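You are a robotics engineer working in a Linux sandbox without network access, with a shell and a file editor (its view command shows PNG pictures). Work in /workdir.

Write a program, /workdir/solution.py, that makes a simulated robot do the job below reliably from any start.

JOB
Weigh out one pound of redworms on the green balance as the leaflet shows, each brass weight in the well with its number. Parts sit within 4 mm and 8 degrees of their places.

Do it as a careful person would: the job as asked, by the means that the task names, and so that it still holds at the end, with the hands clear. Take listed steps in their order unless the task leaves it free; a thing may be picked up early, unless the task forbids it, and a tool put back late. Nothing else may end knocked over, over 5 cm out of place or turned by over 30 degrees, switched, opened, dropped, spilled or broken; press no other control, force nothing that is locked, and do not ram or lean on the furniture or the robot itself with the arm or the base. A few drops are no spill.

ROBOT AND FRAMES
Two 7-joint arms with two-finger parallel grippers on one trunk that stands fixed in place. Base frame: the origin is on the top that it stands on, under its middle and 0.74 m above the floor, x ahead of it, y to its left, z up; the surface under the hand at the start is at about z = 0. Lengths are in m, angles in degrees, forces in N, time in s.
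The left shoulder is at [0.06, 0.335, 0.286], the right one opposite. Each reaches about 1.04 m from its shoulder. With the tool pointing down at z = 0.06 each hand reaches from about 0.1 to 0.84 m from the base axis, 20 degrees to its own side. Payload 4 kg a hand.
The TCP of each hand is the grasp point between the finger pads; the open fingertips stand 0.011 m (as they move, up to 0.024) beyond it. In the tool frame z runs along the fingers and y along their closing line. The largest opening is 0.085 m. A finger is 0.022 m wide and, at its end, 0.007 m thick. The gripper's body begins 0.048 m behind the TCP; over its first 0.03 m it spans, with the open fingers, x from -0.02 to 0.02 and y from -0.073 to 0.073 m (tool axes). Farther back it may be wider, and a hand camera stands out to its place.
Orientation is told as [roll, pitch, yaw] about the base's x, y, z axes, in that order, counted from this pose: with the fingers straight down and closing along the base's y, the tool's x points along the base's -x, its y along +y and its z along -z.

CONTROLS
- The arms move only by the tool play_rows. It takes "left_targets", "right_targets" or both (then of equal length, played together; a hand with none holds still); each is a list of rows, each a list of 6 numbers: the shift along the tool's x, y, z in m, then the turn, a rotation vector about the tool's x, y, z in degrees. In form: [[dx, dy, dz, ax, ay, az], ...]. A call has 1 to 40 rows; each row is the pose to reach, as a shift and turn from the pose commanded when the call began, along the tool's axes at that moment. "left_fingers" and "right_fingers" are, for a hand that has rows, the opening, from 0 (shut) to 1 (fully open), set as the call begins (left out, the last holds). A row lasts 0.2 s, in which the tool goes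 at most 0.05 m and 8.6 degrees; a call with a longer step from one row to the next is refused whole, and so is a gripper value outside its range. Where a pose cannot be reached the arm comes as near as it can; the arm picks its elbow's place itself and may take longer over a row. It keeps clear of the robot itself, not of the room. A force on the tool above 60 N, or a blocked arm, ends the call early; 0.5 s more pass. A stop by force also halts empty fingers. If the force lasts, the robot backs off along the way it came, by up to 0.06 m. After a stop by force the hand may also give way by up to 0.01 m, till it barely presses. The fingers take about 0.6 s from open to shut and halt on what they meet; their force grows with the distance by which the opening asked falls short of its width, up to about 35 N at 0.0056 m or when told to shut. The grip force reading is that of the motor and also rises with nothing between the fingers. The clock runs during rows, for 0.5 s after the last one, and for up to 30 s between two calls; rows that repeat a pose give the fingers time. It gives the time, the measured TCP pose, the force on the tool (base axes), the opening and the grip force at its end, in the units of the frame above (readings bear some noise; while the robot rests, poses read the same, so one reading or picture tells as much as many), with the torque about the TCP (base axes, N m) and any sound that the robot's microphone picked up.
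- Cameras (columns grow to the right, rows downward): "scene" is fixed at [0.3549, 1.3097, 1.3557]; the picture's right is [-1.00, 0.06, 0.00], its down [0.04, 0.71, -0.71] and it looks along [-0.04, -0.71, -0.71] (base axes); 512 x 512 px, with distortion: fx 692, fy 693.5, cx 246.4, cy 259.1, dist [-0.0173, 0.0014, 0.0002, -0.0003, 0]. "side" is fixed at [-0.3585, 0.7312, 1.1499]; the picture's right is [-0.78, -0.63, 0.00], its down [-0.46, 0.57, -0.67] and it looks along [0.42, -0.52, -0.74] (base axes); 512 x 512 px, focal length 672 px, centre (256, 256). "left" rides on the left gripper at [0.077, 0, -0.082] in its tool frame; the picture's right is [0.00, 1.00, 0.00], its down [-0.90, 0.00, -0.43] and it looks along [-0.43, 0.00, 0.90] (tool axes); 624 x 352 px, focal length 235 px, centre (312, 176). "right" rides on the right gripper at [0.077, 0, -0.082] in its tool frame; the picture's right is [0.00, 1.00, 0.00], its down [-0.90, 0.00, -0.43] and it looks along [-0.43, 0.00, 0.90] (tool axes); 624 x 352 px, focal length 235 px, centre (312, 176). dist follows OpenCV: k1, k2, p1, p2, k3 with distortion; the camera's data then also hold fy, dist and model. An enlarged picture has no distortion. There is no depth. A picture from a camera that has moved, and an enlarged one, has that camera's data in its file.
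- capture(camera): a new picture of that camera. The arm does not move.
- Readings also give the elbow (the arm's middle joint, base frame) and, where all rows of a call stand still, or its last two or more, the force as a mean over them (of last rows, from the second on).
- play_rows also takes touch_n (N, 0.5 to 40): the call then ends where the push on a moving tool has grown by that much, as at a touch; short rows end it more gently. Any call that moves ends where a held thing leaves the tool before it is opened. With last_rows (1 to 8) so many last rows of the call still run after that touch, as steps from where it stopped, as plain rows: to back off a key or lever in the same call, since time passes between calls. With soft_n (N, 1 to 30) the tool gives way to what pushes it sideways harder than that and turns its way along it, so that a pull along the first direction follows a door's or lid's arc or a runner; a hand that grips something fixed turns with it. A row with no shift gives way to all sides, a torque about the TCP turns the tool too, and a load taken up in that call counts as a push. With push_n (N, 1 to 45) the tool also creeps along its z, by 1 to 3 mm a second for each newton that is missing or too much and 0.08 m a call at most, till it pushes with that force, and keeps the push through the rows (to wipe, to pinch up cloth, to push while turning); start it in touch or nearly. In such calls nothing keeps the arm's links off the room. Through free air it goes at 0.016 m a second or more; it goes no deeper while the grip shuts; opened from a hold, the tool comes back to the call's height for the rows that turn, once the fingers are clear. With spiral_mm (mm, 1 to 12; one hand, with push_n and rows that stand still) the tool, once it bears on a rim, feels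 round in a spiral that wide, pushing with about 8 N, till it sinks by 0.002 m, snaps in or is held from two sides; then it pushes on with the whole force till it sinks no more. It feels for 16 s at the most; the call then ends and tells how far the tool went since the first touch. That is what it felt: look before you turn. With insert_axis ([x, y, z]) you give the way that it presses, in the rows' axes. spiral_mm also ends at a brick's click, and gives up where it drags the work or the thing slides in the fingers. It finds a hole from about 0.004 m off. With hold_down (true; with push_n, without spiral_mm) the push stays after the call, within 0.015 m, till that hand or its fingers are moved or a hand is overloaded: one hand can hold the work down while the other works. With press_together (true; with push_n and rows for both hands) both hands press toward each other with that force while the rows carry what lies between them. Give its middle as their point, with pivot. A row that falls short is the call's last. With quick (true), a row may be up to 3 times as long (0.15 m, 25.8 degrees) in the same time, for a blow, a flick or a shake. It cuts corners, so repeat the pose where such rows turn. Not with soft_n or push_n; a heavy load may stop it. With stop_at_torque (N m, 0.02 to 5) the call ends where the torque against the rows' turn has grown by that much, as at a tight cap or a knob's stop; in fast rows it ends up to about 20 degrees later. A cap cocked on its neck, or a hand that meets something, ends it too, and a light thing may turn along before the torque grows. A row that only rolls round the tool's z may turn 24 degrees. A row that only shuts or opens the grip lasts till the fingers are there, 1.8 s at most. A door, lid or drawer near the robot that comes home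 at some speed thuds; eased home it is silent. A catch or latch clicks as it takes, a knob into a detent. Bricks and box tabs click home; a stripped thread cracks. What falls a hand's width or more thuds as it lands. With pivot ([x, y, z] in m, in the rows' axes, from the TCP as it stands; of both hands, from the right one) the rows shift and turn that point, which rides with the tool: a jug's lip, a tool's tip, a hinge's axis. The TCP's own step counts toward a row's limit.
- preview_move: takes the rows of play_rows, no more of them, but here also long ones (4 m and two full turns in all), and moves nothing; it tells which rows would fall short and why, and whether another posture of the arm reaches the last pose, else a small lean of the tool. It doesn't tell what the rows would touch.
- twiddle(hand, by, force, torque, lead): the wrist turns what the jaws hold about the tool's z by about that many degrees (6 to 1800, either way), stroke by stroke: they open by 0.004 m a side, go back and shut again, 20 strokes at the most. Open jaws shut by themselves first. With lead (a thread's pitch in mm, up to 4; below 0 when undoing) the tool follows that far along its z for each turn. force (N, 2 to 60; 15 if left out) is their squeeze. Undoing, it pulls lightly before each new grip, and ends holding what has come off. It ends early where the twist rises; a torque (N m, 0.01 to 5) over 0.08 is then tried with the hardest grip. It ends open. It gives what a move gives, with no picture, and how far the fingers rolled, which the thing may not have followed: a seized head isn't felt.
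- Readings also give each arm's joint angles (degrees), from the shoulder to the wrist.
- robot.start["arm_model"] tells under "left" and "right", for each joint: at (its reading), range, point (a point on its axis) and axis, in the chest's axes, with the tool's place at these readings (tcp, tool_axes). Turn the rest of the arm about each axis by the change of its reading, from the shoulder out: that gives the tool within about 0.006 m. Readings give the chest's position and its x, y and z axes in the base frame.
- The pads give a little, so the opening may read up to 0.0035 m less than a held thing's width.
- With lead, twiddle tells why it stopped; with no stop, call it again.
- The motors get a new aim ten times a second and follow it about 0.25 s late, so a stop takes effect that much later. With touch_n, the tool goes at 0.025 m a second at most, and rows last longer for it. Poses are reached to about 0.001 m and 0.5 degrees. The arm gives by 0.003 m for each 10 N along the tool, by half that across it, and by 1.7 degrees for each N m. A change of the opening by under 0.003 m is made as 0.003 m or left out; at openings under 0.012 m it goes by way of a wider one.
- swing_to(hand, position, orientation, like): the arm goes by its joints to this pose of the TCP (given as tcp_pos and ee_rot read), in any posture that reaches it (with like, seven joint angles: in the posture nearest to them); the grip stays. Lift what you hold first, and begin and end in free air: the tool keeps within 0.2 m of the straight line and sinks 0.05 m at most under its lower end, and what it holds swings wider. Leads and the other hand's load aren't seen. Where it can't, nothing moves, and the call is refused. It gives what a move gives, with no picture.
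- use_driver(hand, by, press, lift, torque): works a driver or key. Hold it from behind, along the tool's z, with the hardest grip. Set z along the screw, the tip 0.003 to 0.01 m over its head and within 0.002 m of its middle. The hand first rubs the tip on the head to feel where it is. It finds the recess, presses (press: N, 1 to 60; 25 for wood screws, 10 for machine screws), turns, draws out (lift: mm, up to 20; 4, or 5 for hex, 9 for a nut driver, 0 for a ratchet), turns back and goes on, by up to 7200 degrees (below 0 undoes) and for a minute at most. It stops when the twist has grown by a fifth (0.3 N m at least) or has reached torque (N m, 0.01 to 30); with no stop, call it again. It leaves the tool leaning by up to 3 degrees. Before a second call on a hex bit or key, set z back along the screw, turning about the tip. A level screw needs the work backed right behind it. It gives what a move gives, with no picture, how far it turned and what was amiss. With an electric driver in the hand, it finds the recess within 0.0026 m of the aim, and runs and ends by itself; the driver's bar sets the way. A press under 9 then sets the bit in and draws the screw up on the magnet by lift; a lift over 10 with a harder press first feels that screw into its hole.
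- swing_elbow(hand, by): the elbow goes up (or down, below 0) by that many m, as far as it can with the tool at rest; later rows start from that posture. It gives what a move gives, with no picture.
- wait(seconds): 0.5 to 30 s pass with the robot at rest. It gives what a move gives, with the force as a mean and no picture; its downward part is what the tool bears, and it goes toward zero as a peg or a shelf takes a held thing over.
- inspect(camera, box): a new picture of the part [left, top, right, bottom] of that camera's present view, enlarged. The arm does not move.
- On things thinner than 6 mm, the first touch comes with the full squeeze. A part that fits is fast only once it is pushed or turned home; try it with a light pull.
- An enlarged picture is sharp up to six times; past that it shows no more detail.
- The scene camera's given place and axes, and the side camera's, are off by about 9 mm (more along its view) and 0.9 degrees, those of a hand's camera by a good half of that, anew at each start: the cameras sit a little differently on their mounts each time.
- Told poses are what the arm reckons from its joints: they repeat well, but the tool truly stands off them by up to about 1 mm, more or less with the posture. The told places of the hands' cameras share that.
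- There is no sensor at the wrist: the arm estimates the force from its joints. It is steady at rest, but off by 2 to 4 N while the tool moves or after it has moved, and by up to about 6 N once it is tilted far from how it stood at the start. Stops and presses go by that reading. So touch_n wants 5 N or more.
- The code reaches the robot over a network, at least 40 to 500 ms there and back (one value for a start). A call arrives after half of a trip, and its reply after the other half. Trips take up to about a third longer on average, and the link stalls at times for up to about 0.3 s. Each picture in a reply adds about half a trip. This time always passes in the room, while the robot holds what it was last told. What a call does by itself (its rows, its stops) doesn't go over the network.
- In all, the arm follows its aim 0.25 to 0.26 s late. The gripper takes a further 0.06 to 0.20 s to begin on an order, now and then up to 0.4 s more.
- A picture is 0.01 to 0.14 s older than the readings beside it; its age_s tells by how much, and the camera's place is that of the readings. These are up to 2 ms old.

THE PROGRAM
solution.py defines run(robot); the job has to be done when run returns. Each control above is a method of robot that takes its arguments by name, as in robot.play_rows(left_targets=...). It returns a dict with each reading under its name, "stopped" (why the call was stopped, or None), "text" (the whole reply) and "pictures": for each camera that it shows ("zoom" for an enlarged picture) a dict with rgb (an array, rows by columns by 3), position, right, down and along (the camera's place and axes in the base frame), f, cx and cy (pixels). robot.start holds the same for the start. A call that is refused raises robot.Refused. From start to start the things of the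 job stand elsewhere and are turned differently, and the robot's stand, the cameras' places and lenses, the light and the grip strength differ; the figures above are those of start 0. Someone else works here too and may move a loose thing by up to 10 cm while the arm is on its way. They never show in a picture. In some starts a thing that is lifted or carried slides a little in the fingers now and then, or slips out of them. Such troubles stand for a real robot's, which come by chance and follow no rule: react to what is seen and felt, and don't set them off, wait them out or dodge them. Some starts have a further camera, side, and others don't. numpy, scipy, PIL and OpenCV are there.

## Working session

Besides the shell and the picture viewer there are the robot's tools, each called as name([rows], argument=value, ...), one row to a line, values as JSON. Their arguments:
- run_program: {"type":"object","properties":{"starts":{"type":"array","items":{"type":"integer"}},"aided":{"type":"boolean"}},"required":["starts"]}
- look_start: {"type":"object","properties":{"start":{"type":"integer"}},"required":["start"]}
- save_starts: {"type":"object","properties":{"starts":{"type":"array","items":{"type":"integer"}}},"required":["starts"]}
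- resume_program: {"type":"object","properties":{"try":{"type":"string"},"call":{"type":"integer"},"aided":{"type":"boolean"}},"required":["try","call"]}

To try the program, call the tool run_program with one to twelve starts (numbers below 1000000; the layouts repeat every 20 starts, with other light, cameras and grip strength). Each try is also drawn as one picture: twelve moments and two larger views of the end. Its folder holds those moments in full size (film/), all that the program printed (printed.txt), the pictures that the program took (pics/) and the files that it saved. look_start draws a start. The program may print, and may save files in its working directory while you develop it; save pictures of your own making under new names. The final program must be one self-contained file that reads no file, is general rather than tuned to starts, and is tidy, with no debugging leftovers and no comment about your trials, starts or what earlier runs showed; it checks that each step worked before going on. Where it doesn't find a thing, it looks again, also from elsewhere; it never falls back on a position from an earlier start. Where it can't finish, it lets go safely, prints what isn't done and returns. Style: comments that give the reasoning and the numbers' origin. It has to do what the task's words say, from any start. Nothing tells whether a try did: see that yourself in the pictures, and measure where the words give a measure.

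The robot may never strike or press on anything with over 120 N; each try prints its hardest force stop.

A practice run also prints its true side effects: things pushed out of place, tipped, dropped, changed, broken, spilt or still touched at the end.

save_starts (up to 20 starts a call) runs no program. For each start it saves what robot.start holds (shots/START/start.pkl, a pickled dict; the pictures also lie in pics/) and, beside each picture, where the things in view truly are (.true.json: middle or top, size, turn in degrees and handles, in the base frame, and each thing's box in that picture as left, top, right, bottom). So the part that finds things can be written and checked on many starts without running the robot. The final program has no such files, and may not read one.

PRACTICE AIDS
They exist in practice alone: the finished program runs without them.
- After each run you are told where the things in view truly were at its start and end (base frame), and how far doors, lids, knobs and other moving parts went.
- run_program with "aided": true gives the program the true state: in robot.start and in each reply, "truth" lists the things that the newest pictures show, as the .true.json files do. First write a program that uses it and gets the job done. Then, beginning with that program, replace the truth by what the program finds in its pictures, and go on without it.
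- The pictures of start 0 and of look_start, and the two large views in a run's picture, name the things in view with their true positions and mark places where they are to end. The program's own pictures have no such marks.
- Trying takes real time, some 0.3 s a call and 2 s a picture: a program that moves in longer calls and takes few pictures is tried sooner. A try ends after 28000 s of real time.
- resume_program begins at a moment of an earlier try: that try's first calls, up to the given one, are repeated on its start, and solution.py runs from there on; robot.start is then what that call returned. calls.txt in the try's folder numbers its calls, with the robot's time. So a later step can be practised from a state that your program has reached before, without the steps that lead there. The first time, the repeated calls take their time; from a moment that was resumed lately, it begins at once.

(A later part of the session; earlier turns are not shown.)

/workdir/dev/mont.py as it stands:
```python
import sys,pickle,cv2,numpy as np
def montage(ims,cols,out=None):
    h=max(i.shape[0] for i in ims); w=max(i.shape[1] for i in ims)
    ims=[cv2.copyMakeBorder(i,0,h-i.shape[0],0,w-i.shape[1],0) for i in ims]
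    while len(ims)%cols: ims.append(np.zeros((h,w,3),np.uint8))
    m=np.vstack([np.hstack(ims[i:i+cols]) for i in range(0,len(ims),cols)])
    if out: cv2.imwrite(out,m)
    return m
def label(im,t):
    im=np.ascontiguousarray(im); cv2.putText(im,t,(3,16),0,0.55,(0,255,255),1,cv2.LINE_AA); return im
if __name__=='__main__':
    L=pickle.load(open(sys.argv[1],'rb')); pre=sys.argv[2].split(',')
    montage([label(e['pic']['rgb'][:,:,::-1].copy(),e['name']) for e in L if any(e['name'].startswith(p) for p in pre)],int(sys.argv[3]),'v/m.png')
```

```bash
cd /workdir; cat src/80_handle.py src/90_job.py dev/wrap.py
```

```text
# ----------------------------------------------------------------------------
# Taking and setting down
# ----------------------------------------------------------------------------
TOUCH = 7  # newtons; the estimate is off by up to 4 while the tool moves


def gauge(scene, arm):
    """Measures how the held thing sits in the fingers, which may have pushed it or let it slide."""
    thing = arm.held
    view = arm.look(thing, 0.012)
    thing.pose = view.tool @ arm.grip
    if not scene.refit(thing, [view], doubt(0.002, 0.003, 4, 3)):
        # It can only have slid in the pads' plane or swivelled about the closing line.
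        view = arm.look(thing, 0.03)
        guesses = [Thing(thing.shape, view.tool @ rigid((x, 0, z)) @ spin(Y, turn) @ arm.grip)
                   for x, z, turn in product((-0.005, 0, 0.005), (0, 0.005, 0.01), (-30, -15, 0, 15, 30))]
        thing.pose = best_fit(guesses, [view], doubt(0.004, 0.004, 10, 8), 0.003, [])[1].pose
        if not scene.refit(thing, [view], doubt(0.002, 0.003, 4, 3)):
            thing.pose = arm.pose @ arm.grip
            raise Setback(f"the {thing.shape.name} is not as expected in the fingers", thing)
    arm.grip = inv(view.tool) @ thing.pose


def take(scene, plan):
    arm, thing, hold = plan.arm, plan.thing, plan.hold
    name = thing.shape.name
    arm.go(plan.q, shifted(thing.pose @ hold.pose, BACK))
    # A last look: the thing may have been moved, and each posture has its own small error.
    before = thing.middle
    if not scene.refit(thing, [arm.look(thing, 0.015)], doubt(0.003, 0.002, 1.5, 2)):
        raise Setback(f"the {name} is no longer where it was", thing)
    if np.linalg.norm(thing.middle - before) > 0.004:
        raise Setback(f"the {name} has shifted")
    grasp = thing.pose @ hold.pose @ arm.lag
    arm.set_fingers(plan.opening)
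    if not arm.move([shifted(grasp, BACK - 0.01), grasp], touch_n=TOUCH):
        raise Setback(f"the hand was stopped short of the {name}", thing)
    arm.set_fingers(0)
    if not -0.007 < arm.width - hold.width < 0.003:  # the pads give by up to 3.5 mm
        arm.set_fingers(plan.opening)
        raise Setback(f"the fingers did not close on the {name} as they should", thing)
    arm.held, arm.grip = thing, inv(hold.pose)
    if not arm.move([shifted(grasp, 0, RISE), shifted(grasp, BACK, RISE)], step=0.008):
        raise Setback(f"the {name} could not be lifted", thing)


def lower(scene, arm, place, goal):
    """Brings the held thing down into its place. The play is 1.5 mm, so it is measured on the way."""
    thing, carrier = arm.held, scene.all(place.carrier)[0]
    turn = spin(Z, heading(inv(scene.seat(place)) @ goal))

    def aim(height, aside=(0, 0)):
        return rigid((*aside, height)) @ scene.seat(place) @ turn @ inv(arm.grip) @ arm.lag

    # The rim stands 8 mm above the seat. After a miss, the next tries feel round about.
    for aside in 0.0015 * np.array([(0, 0), (0, 0), (1, 0), (-0.5, 0.87), (-0.5, -0.87)]):
        if not arm.move([aim(0.014)], touch_n=TOUCH):
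            raise Setback(f"something is in the way of the {thing.shape.name}", carrier)
        gauge(scene, arm)
        if thing.shape.round:
            scene.refit(carrier, [arm.look(carrier, 0.005)], doubt(0.0007, 0.001, 0.2, 0.4))
        # It goes 1.5 mm past the seat, since the pan gives way.
        arm.move([aim(0.012, aside), aim(-0.0015, aside)], step=0.003, touch_n=TOUCH)
        gauge(scene, arm)
        off = inv(scene.seat(place)) @ thing.pose
        if off[2, 3] < 0.001 and tilt(off) < (4 if thing.shape.round else 2):
            return
        arm.move([shifted(arm.pose, 0, 0.012)], step=0.004)
    raise Setback(f"the {thing.shape.name} would not go into its place", carrier)


def release(arm, width):
    arm.held = None
    arm.set_fingers(max(width, arm.width) + SPARE[1])
    arm.move([shifted(arm.pose, BACK)], step=0.008)


def put(scene, arm, width, place):
    """Sets the held thing down: in its place if there is a way, else at a free spot."""
    thing = arm.held
    for _ in range(3):
        grip = arm.grip
        stow = best_stow(arm, thing, Hold(0, inv(grip), width), destinations(scene, arm, thing, place))
        if not stow:
            raise Setback(f"there is nowhere to set the {thing.shape.name} down", thing)
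        arm.go(stow.q, shifted(stow.goal @ inv(grip), 0, HOVER))
        gauge(scene, arm)
        slid = twist(inv(grip) @ arm.grip)
        if np.linalg.norm(slid[:3]) < 0.003 and np.linalg.norm(slid[3:]) < np.radians(6):
            break
    if stow.final:
        lower(scene, arm, place, stow.goal)
    else:
        down = stow.goal @ inv(arm.grip) @ arm.lag
        arm.move([shifted(down, 0, HOVER - 0.01), shifted(down, 0, -0.002)], touch_n=TOUCH)
    release(arm, width)
    return stow.final


def carry_out(scene, plan):
    arm, thing, place = plan.arm, plan.thing, plan.place
    arm.other.park()
    carrier = scene.all(place.carrier)[0]
    if plan.stow.final:
        # The place is hidden once the thing is over it. So it is measured first, from the same posture.
        arm.go(plan.stow.q)
        doubts = doubt(0.002, 0.001, 0, 1) if place.carrier is BALANCE else doubt(0.002, 0.004, 0.3, 1.5)
        if not scene.refit(carrier, [arm.look(carrier, 0.01)], doubts):
            raise Setback(f"the {carrier.shape.name} is no longer where it was", carrier)
    take(scene, plan)
    gauge(scene, arm)
    final = put(scene, arm, plan.hold.width, place)
    arm.open()
    # The pan may have moved when the fingers let go.
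    if final and place.carrier is not BALANCE:
        scene.refit(carrier, [arm.look(carrier, 0.01)], doubt(0.001, 0.004, 0.3, 1))
    if not scene.refit(thing, [arm.look(thing, 0.015)], doubt(0.002, 0.004, 4, 2)):
        raise Setback(f"the {thing.shape.name} is not where it was set down", thing)
    if final and not scene.sits(thing, place):
        raise Setback(f"the {thing.shape.name} does not sit right")
    if not final:
        scene.settle(thing)


def let_go(scene, arm):
    """After a setback: sets down whatever is held, by feel, and takes the hand up into free air."""
    thing = arm.held
    if thing:
        arm.move([shifted(arm.pose, 0, max(0, HOVER + 0.02 - thing.shell[:, 2].min()) + 0.01)], step=0.008)
        stow = best_stow(arm, thing, Hold(0, inv(arm.grip), arm.width), destinations(scene, arm, thing, None))
        if stow:
            arm.go(stow.q, shifted(stow.goal @ inv(arm.grip), 0, HOVER))
        arm.move([shifted(arm.pose, 0, -thing.shell[:, 2].min() - 0.01)], touch_n=TOUCH)
        release(arm, arm.width)
    elif arm.gap(arm.q[None])[0] < Arm.TRANSIT:
        arm.move([shifted(arm.pose, BACK)], step=0.008)
    arm.open()
    return [thing] if thing else []


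# ----------------------------------------------------------------------------
# The job
# ----------------------------------------------------------------------------
def recover(scene, setback):
    """Frees the hands, drops what is in doubt from the record, and finds it again."""
    print(f"Setback: {setback}.")
    doubted = list(setback.doubted)
    for arm in scene.arms:
        try:
            doubted += let_go(scene, arm)
        except Setback as another:
            doubted += another.doubted
            if not arm.held:
                arm.open()
    for thing in doubted:
        scene.forget(thing)
    return list(dict.fromkeys(doubted))


def check(scene):
    """Looks at each tray from two sides and measures all that should sit on it."""
    for shape in (PLATE, HOLDER):
        tray = scene.all(shape)[0]
        riders, views = scene.riders(tray), scene.close_views(tray, (30, 30), 0.04)
        for thing in [tray] + riders if views else []:
            if not scene.refit(thing, views, doubt(0.002, 0.004 if thing is tray else 0.002, 2, 2)):
                raise Setback(f"the {thing.shape.name} is not where it was set down", thing)


def work(scene):
    """Fills the places step by step. Returns when all are filled and have been checked."""
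    last_seen, searched = [], False
    for _ in range(30):  # ten parts, and twice as many moves for stops on the way and setbacks
        try:
            if scene.missing() and not searched:
                scene.search(last_seen)
                searched = True
            steps = [[place for place in step if not scene.filled(place)] for step in STEPS]
            places = next(filter(None, steps), None)
            if not places:
                check(scene)
                if all(map(scene.filled, PLACES)):
                    return
                continue
            plan = choose(scene, places) if scene.all(BALANCE) else None
            if not plan:
                return
            carry_out(scene, plan)
        except Setback as setback:
            last_seen, searched = recover(scene, setback), False


def run(robot):
    scene = Scene(robot)
    try:
        scene.first_look()
        work(scene)
    except Setback as setback:
        recover(scene, setback)
    for arm in scene.arms:
        try:
            arm.park()
        except Setback as setback:
            print(f"Setback: {setback}.")
    undone = [place.shape.name for place in PLACES if not scene.filled(place)]
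    print("Not in place: " + ", ".join(undone) + "." if undone else "One pound of redworms is weighed out.")


# ---- dev wrapper (not part of the final program) ----
import pickle, time, traceback
_S = dict(n=0, t=0.0, truth=[], out=None, views=[])
def _say(*a):
    print(f"[{_S['n']:3d} {_S['t']:6.1f}s]", *a, file=_S['out'], flush=True)
def _mm(v): return '(' + ','.join(f'{1e3*x:.1f}' for x in v) + ')'
_KEY = {'8 oz ': 'eight', '4 oz ': 'four ', '2 oz ': 'two o', 'cup o': 'redwo', 'black': 'black', 'white': 'white', 'green': 'green'}
def _true(thing):
    k = _KEY.get(thing.shape.name[:5])
    c = [t for t in _S['truth'] if k and t['name'].startswith(k)]
    if not c: return ''
    t = min(c, key=lambda t: np.linalg.norm(np.array(t['centre']) - thing.middle))
    return f" | err{_mm(thing.middle - t['centre'])} true tilt {t.get('tilt')} yaw {t.get('yaw')}"
def _desc(t): return f"{t.shape.name[:9]} at{_mm(t.middle)} tilt {tilt(t.pose):.1f} yaw {heading(t.pose):.1f}"
class _Rec:
    def __init__(s, robot, save=True):
        s._r, s.start, s.Refused = robot, robot.start, robot.Refused
        s.f = open('rec.pkl', 'wb') if save else None
        s.dump(dict(robot.start))
    def dump(s, x):
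        if s.f: pickle.dump(x, s.f); s.f.flush()
    def __getattr__(s, name):
        def call(**kw):
            _S['n'] += 1
            try: r = getattr(s._r, name)(**kw)
            except s._r.Refused as e:
                s.dump((name, kw, str(e))); _say('REFUSED', name, str(e)[:200]); raise
            s.dump((name, kw, dict(r)))
            _S['t'] = r.get('time', _S['t'])
            if r.get('truth') and r.get('pictures'): _S['truth'] = r['truth']
            if r.get('stopped'): _say('STOPPED', name, r['stopped'])
            if name == 'play_rows':
                h = 'left' if 'left_targets' in kw else 'right'
                _say('   rows', h, len(kw[h + '_targets']), {k: (round(v, 3) if isinstance(v, float) else v) for k, v in kw.items() if 'targets' not in k}, 'tcp', _mm(r[h + '_tcp_pos']), 'F', r[h + '_contact_force'], 'w', r[h + '_width'], 'g', r[h + '_grasp_force'])
            return r
        return call
def _wrap(owner, name, after=None, before=None):
    g = globals(); f = g[name] if owner is None else getattr(owner, name)
    def w(*a, **k):
        pre = before(*a, **k) if before else None
        t0 = time.process_time(); r = f(*a, **k); _S['cpu'] = time.process_time() - t0
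        if after: after(r, pre, *a, **k)
        return r
    if owner is None: g[name] = w
    else: setattr(owner, name, w)
def _a(r, pre, *a, **k): _S['share'] = r[0]; _S['best'] = r[1]
_wrap(None, 'polished', _a)
def _a(r, pre, scene, thing, views, doubts):
    d = twist(inv(pre) @ _S['best'].pose)
    _say(f"refit {'ok ' if r else 'BAD'} {_S['share']:.2f} {_desc(thing)} moved{_mm(_S['best'].middle - carry(pre, thing.shape.middle))} {np.degrees(np.linalg.norm(d[3:])):.1f}deg views {[v.n for v in views]}" + _true(thing))
    _S['views'].append((_S['n'], views, Thing(_S['best'].shape, _S['best'].pose), Thing(thing.shape, pre)))
_wrap(Scene, 'refit', _a, lambda scene, thing, *a: thing.pose)
def _a(r, pre, arm, *a, **k): r.n, r.width, r.hand = _S['n'], arm.width, arm.name
_wrap(Arm, 'look', _a)
def _a(r, pre, shapes, views, *a, **k):
    _say(f"identify {r[0]:.2f} {_desc(r[1])} views {[v.n for v in views]}" + _true(r[1])); _S['views'].append((_S['n'], views, Thing(r[1].shape, r[1].pose), None))
_wrap(None, 'identify_round', _a); _wrap(None, 'identify_flat', _a)
def _plan(p): return p and f"{p.arm.name} {_desc(p.thing)} cost {p.cost:.2f} hold lean {lean_of(p.hold.pose):.0f} z {p.hold.pose[2,3]*1e3:.0f} w {p.hold.width*1e3:.0f} open {p.opening*1e3:.0f} final {p.stow.final} goal{_mm(p.stow.goal[:3,3])}"
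_wrap(None, 'choose', lambda r, pre, *a: _say(f"PLAN ({_S['cpu']:.0f}s)", _plan(r)))
_wrap(None, 'recover', None, lambda scene, s: _say('SETBACK', s, [t.shape.name for t in s.doubted], '@', [f.name for f in traceback.extract_tb(s.__traceback__) if f.name != 'w'][1:]))
_wrap(Scene, 'first_look', lambda r, pre, s: _say('FIRST LOOK missing', [m.name for m in s.missing()], 'cal', [_mm(a.camera.error[:3, 3]) for a in s.arms]), lambda s: _S.update(scene=s))
_wrap(None, 'gauge', lambda r, pre, scene, arm: _say('gauge slid', _mm(carry(arm.grip, arm.held.shape.middle) - carry(pre, arm.held.shape.middle)), np.degrees(twist(arm.grip @ inv(pre))[3:]).round(1), 'lag', _mm(arm.lag[:3, 3])), lambda scene, arm: arm.grip)
def _dump(path):
    fits = [(n, [dict(n=v.n, pose=v.pose, width=v.width, hand=v.hand) for v in views], best.shape.name, best.pose, pre and pre.pose) for n, views, best, pre in _S['views']]
    pickle.dump(dict(fits=fits, cams={a.name: (a.camera.error, a.camera.cast) for a in _S['scene'].arms}), open(path, 'wb'))
_run = run
def run(robot, save=True, out='diag.txt'):
    _S['out'] = open(out, 'w'); t0 = time.process_time()
    try: _run(_Rec(robot, save))
    except Exception:
        _say(traceback.format_exc()); print(traceback.format_exc()[-400:])
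        if not save: raise
    if save: _dump('fits.pkl')
    print(f"calls {_S['n']} time {_S['t']:.0f} cpu {time.process_time()-t0:.0f}")
```

```bash
cd /workdir; ls runs runs/007* ; cat dev/replay.py dev/pics.py; cat /tmp/t9.py /tmp/t12.py
```

```text
runs:
002_start8
003_start13
004_start7
005_start0
005_start14
006_start10
006_start11
006_start12
006_start16
006_start17
006_start18
006_start3
006_start4
006_start6
006_start9
007_start13
007_start15
007_start7

runs/007_start13:
calls.txt
diag.txt
film
film.png
fits.pkl
pics
printed.txt
rec.pkl
solution.py

runs/007_start15:
calls.txt
diag.txt
film
film.png
pics
printed.txt
rec.pkl
solution.py

runs/007_start7:
calls.txt
diag.txt
film
film.png
fits.pkl
pics
printed.txt
rec.pkl
solution.py
# replay.py RUNDIR [upto]: runs that try's own solution.py (or src with SRC=1) on its recorded replies
import sys,os,pickle,glob,numpy as np,cv2
sys.path.insert(0,'/workdir/dev')
from mont import *
np.set_printoptions(precision=3,suppress=True,linewidth=200)
class End(BaseException): pass
def records(d):
    f=open(d+'/rec.pkl','rb'); o=[]
    while True:
        try: o.append(pickle.load(f))
        except (EOFError,pickle.UnpicklingError): return o
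class Player:
    class Refused(Exception): pass
    def __init__(s,d,upto=10**9): s.L=records(d); s.start=s.L[0]; s.i=0; s.upto=upto
    def __getattr__(s,name):
        def call(**kw):
            s.i+=1
            if s.i>=len(s.L) or s.i>s.upto: raise End
            n,k,r=s.L[s.i]
            if n!=name: print('DIVERGED at',s.i,n,name); raise End
            if isinstance(r,str): raise s.Refused(r)
            return r
        return call
def rundir(d): return d if os.path.isdir(d) else sorted(glob.glob(f'/workdir/runs/{d}*'))[0]
def program(d=None):
    code=open(d+'/solution.py').read() if d else ''.join(open(f).read() for f in sorted(glob.glob('/workdir/src/[0-9]*.py'))+['/workdir/dev/wrap.py'])
    fn=f'/tmp/prog{os.getpid()}.py'; open(fn,'w').write(code); ns={}; exec(compile(code,fn,'exec'),ns); return ns
def replay(d,upto=10**9,src=False):
    d=rundir(d); ns=program(None if src else d)
    try: ns['run'](Player(d,upto),False,f'/tmp/diag{os.getpid()}.txt')
    except End: pass
    return ns
def draw(ns,view,things,text='',zoom=1,cols=((0,255,0),(255,0,255),(255,255,0))):
    im=cv2.resize(view.rgb[:,:,::-1].astype(np.uint8),None,fx=zoom,fy=zoom,interpolation=cv2.INTER_CUBIC)
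    for t,col in zip(things,cols):
        if t is None: continue
        e=ns['visible_edges'](t,view,[])
        for u in view.project(ns['carry'](t.pose,e[:,:3])): cv2.circle(im,tuple((((u+.5)*zoom-.5)*16).round().astype(int)),12,col,-1,cv2.LINE_AA,4)
    return label(im,text)
# pics.py RUN cols n1 n2 ...: montage of the pictures of those calls
import sys; sys.path.insert(0,'/workdir/dev')
from replay import *
L=records(rundir(sys.argv[1])); ims=[]
for n in map(int,sys.argv[3:]):
    p=list(L[n][2]['pictures'].values())[0]; ims.append(label(p['rgb'][:,:,::-1].copy(),str(n)))
montage(ims,int(sys.argv[2]),'/workdir/v/m.png')
import sys; sys.path.insert(0,'/workdir/dev')
from vis import *
rng=np.random.default_rng(0); ims=[]; col=sys.argv[1]; res={}
for s in RUNS:
    st,cams,V,T=calibrated(s); o=f'{s:2}'; t0=time.time()
    for t in T:
        if t.shape.colour!=col: continue
        vs=[v for v in V if v.t and v.t['centre']==t.truth['centre']]
        if len(vs)<2: o+=' noview'; continue
        f,th=identify_round(WEIGHTS if col=='brass' else (CUP,),vs,np.array(t.truth['centre'])+rng.uniform(-.008,.008,3),[],.02 if col=='brass' else .03); res[s,tuple(t.truth['centre'])]=th.pose
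        d=(carry(th.pose,[0,0,t.truth['size'][2]/2])-t.truth['centre'])*1e3
        o+=f" | {'' if th.shape is t.shape else 'WRONG'} f{f:.2f} d{d[0]:4.1f}{d[1]:5.1f}{d[2]:5.1f} t{t.truth['tilt']:3}{tilt(th.pose)-t.truth['tilt']:+.1f}"
        if np.linalg.norm(d)>2.8 or abs(tilt(th.pose)-t.truth['tilt'])>3 or f<.65: ims+=[cv2.resize(draw(v,[th],1,f'{s} {f:.2f}'),None,fx=.75,fy=.75) for v in vs]
    print(o,round(time.time()-t0))
pickle.dump(res,open(f'dev/{col}.pkl','wb'))
if ims: montage(ims[:16],4,'v/a.png')
print(len(ims))
# plans offline on the logged layouts, from fitted poses
import sys; sys.path.insert(0,'/workdir/dev')
from vis import *
class R:
    class Refused(Exception): pass
    def __init__(s,st): s.start=st; s.r=dict(st)
    def swing_to(s,hand,position,orientation,like):
        s.r=dict(s.r); s.r[hand+'_tcp_pos']=position; s.r[hand+'_ee_rot']=orientation; s.r[hand+'_joint angles']=like; return s.r
fits={**pickle.load(open('/workdir/dev/brass.pkl','rb')),**pickle.load(open('/workdir/dev/red.pkl','rb'))}
for s in map(int,sys.argv[1:]):
    st,cams,V,T=calibrated(s); sc=Scene(R(st))
    for t in T: t.pose=fits.get((s,tuple(t.truth['centre'])),t.pose)
    sc.things[:]=T; sc.room.set_bounds(sc.all(LEAFLET)[0]); sc.room.travel=.078
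    for t in T:
        if t.shape.grips: sc.settle(t)
    print('start',s)
    for it in range(16):
        places=next(filter(None,[[p for p in step if not sc.filled(p)] for step in STEPS]),None)
        if not places: break
        t0=time.time(); p=choose(sc,places)
        if not p: print('  NO PLAN',[(t.shape.name,t.middle,tilt(t.pose)) for pl in places for t in sc.loose(pl.shape)]); break
        t1=time.time(); a=p.arm; a.other.park(); g=p.thing.pose@p.hold.pose
        ok=a.reaches(p.q); a.go(p.q); a.held,a.grip=p.thing,inv(p.hold.pose); w=a.width; a.width=p.hold.width; g0=p.thing.pose
        a.q=a.chain.follow([p.q],shifted(g,BACK,RISE)[None])[0][0]
        try: way=a.route(p.stow.q)
        except Setback: print('  NO ROUTE',a.q.round(),p.stow.q.round(),a.gap(np.array([a.q,p.stow.q])),[a.gap(np.array([a.raised(q,h) for h in (.05,.1,.2)]),.078) for q in (a.q,p.stow.q)])
        a.held=None; a.width=w
        print(f'  {a.name[0]} {p.thing.shape.name[:6]} at {p.thing.middle[:2]} tilt {tilt(p.thing.pose):3.0f} cost {p.cost:.1f} hold {p.hold.cost:.1f} w{p.hold.width*1e3:.0f}+{(p.opening-p.hold.width)*1e3:.0f} alpha {lean_of(p.hold.pose):.0f} lean {lean_of(g):.0f} stow {p.stow.cost:.1f} {p.stow.final} q {p.q.round()} t {t1-t0:.1f} {time.time()-t1:.1f}',flush=True)
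        p.thing.pose=p.stow.goal; a.go(p.stow.q)
```

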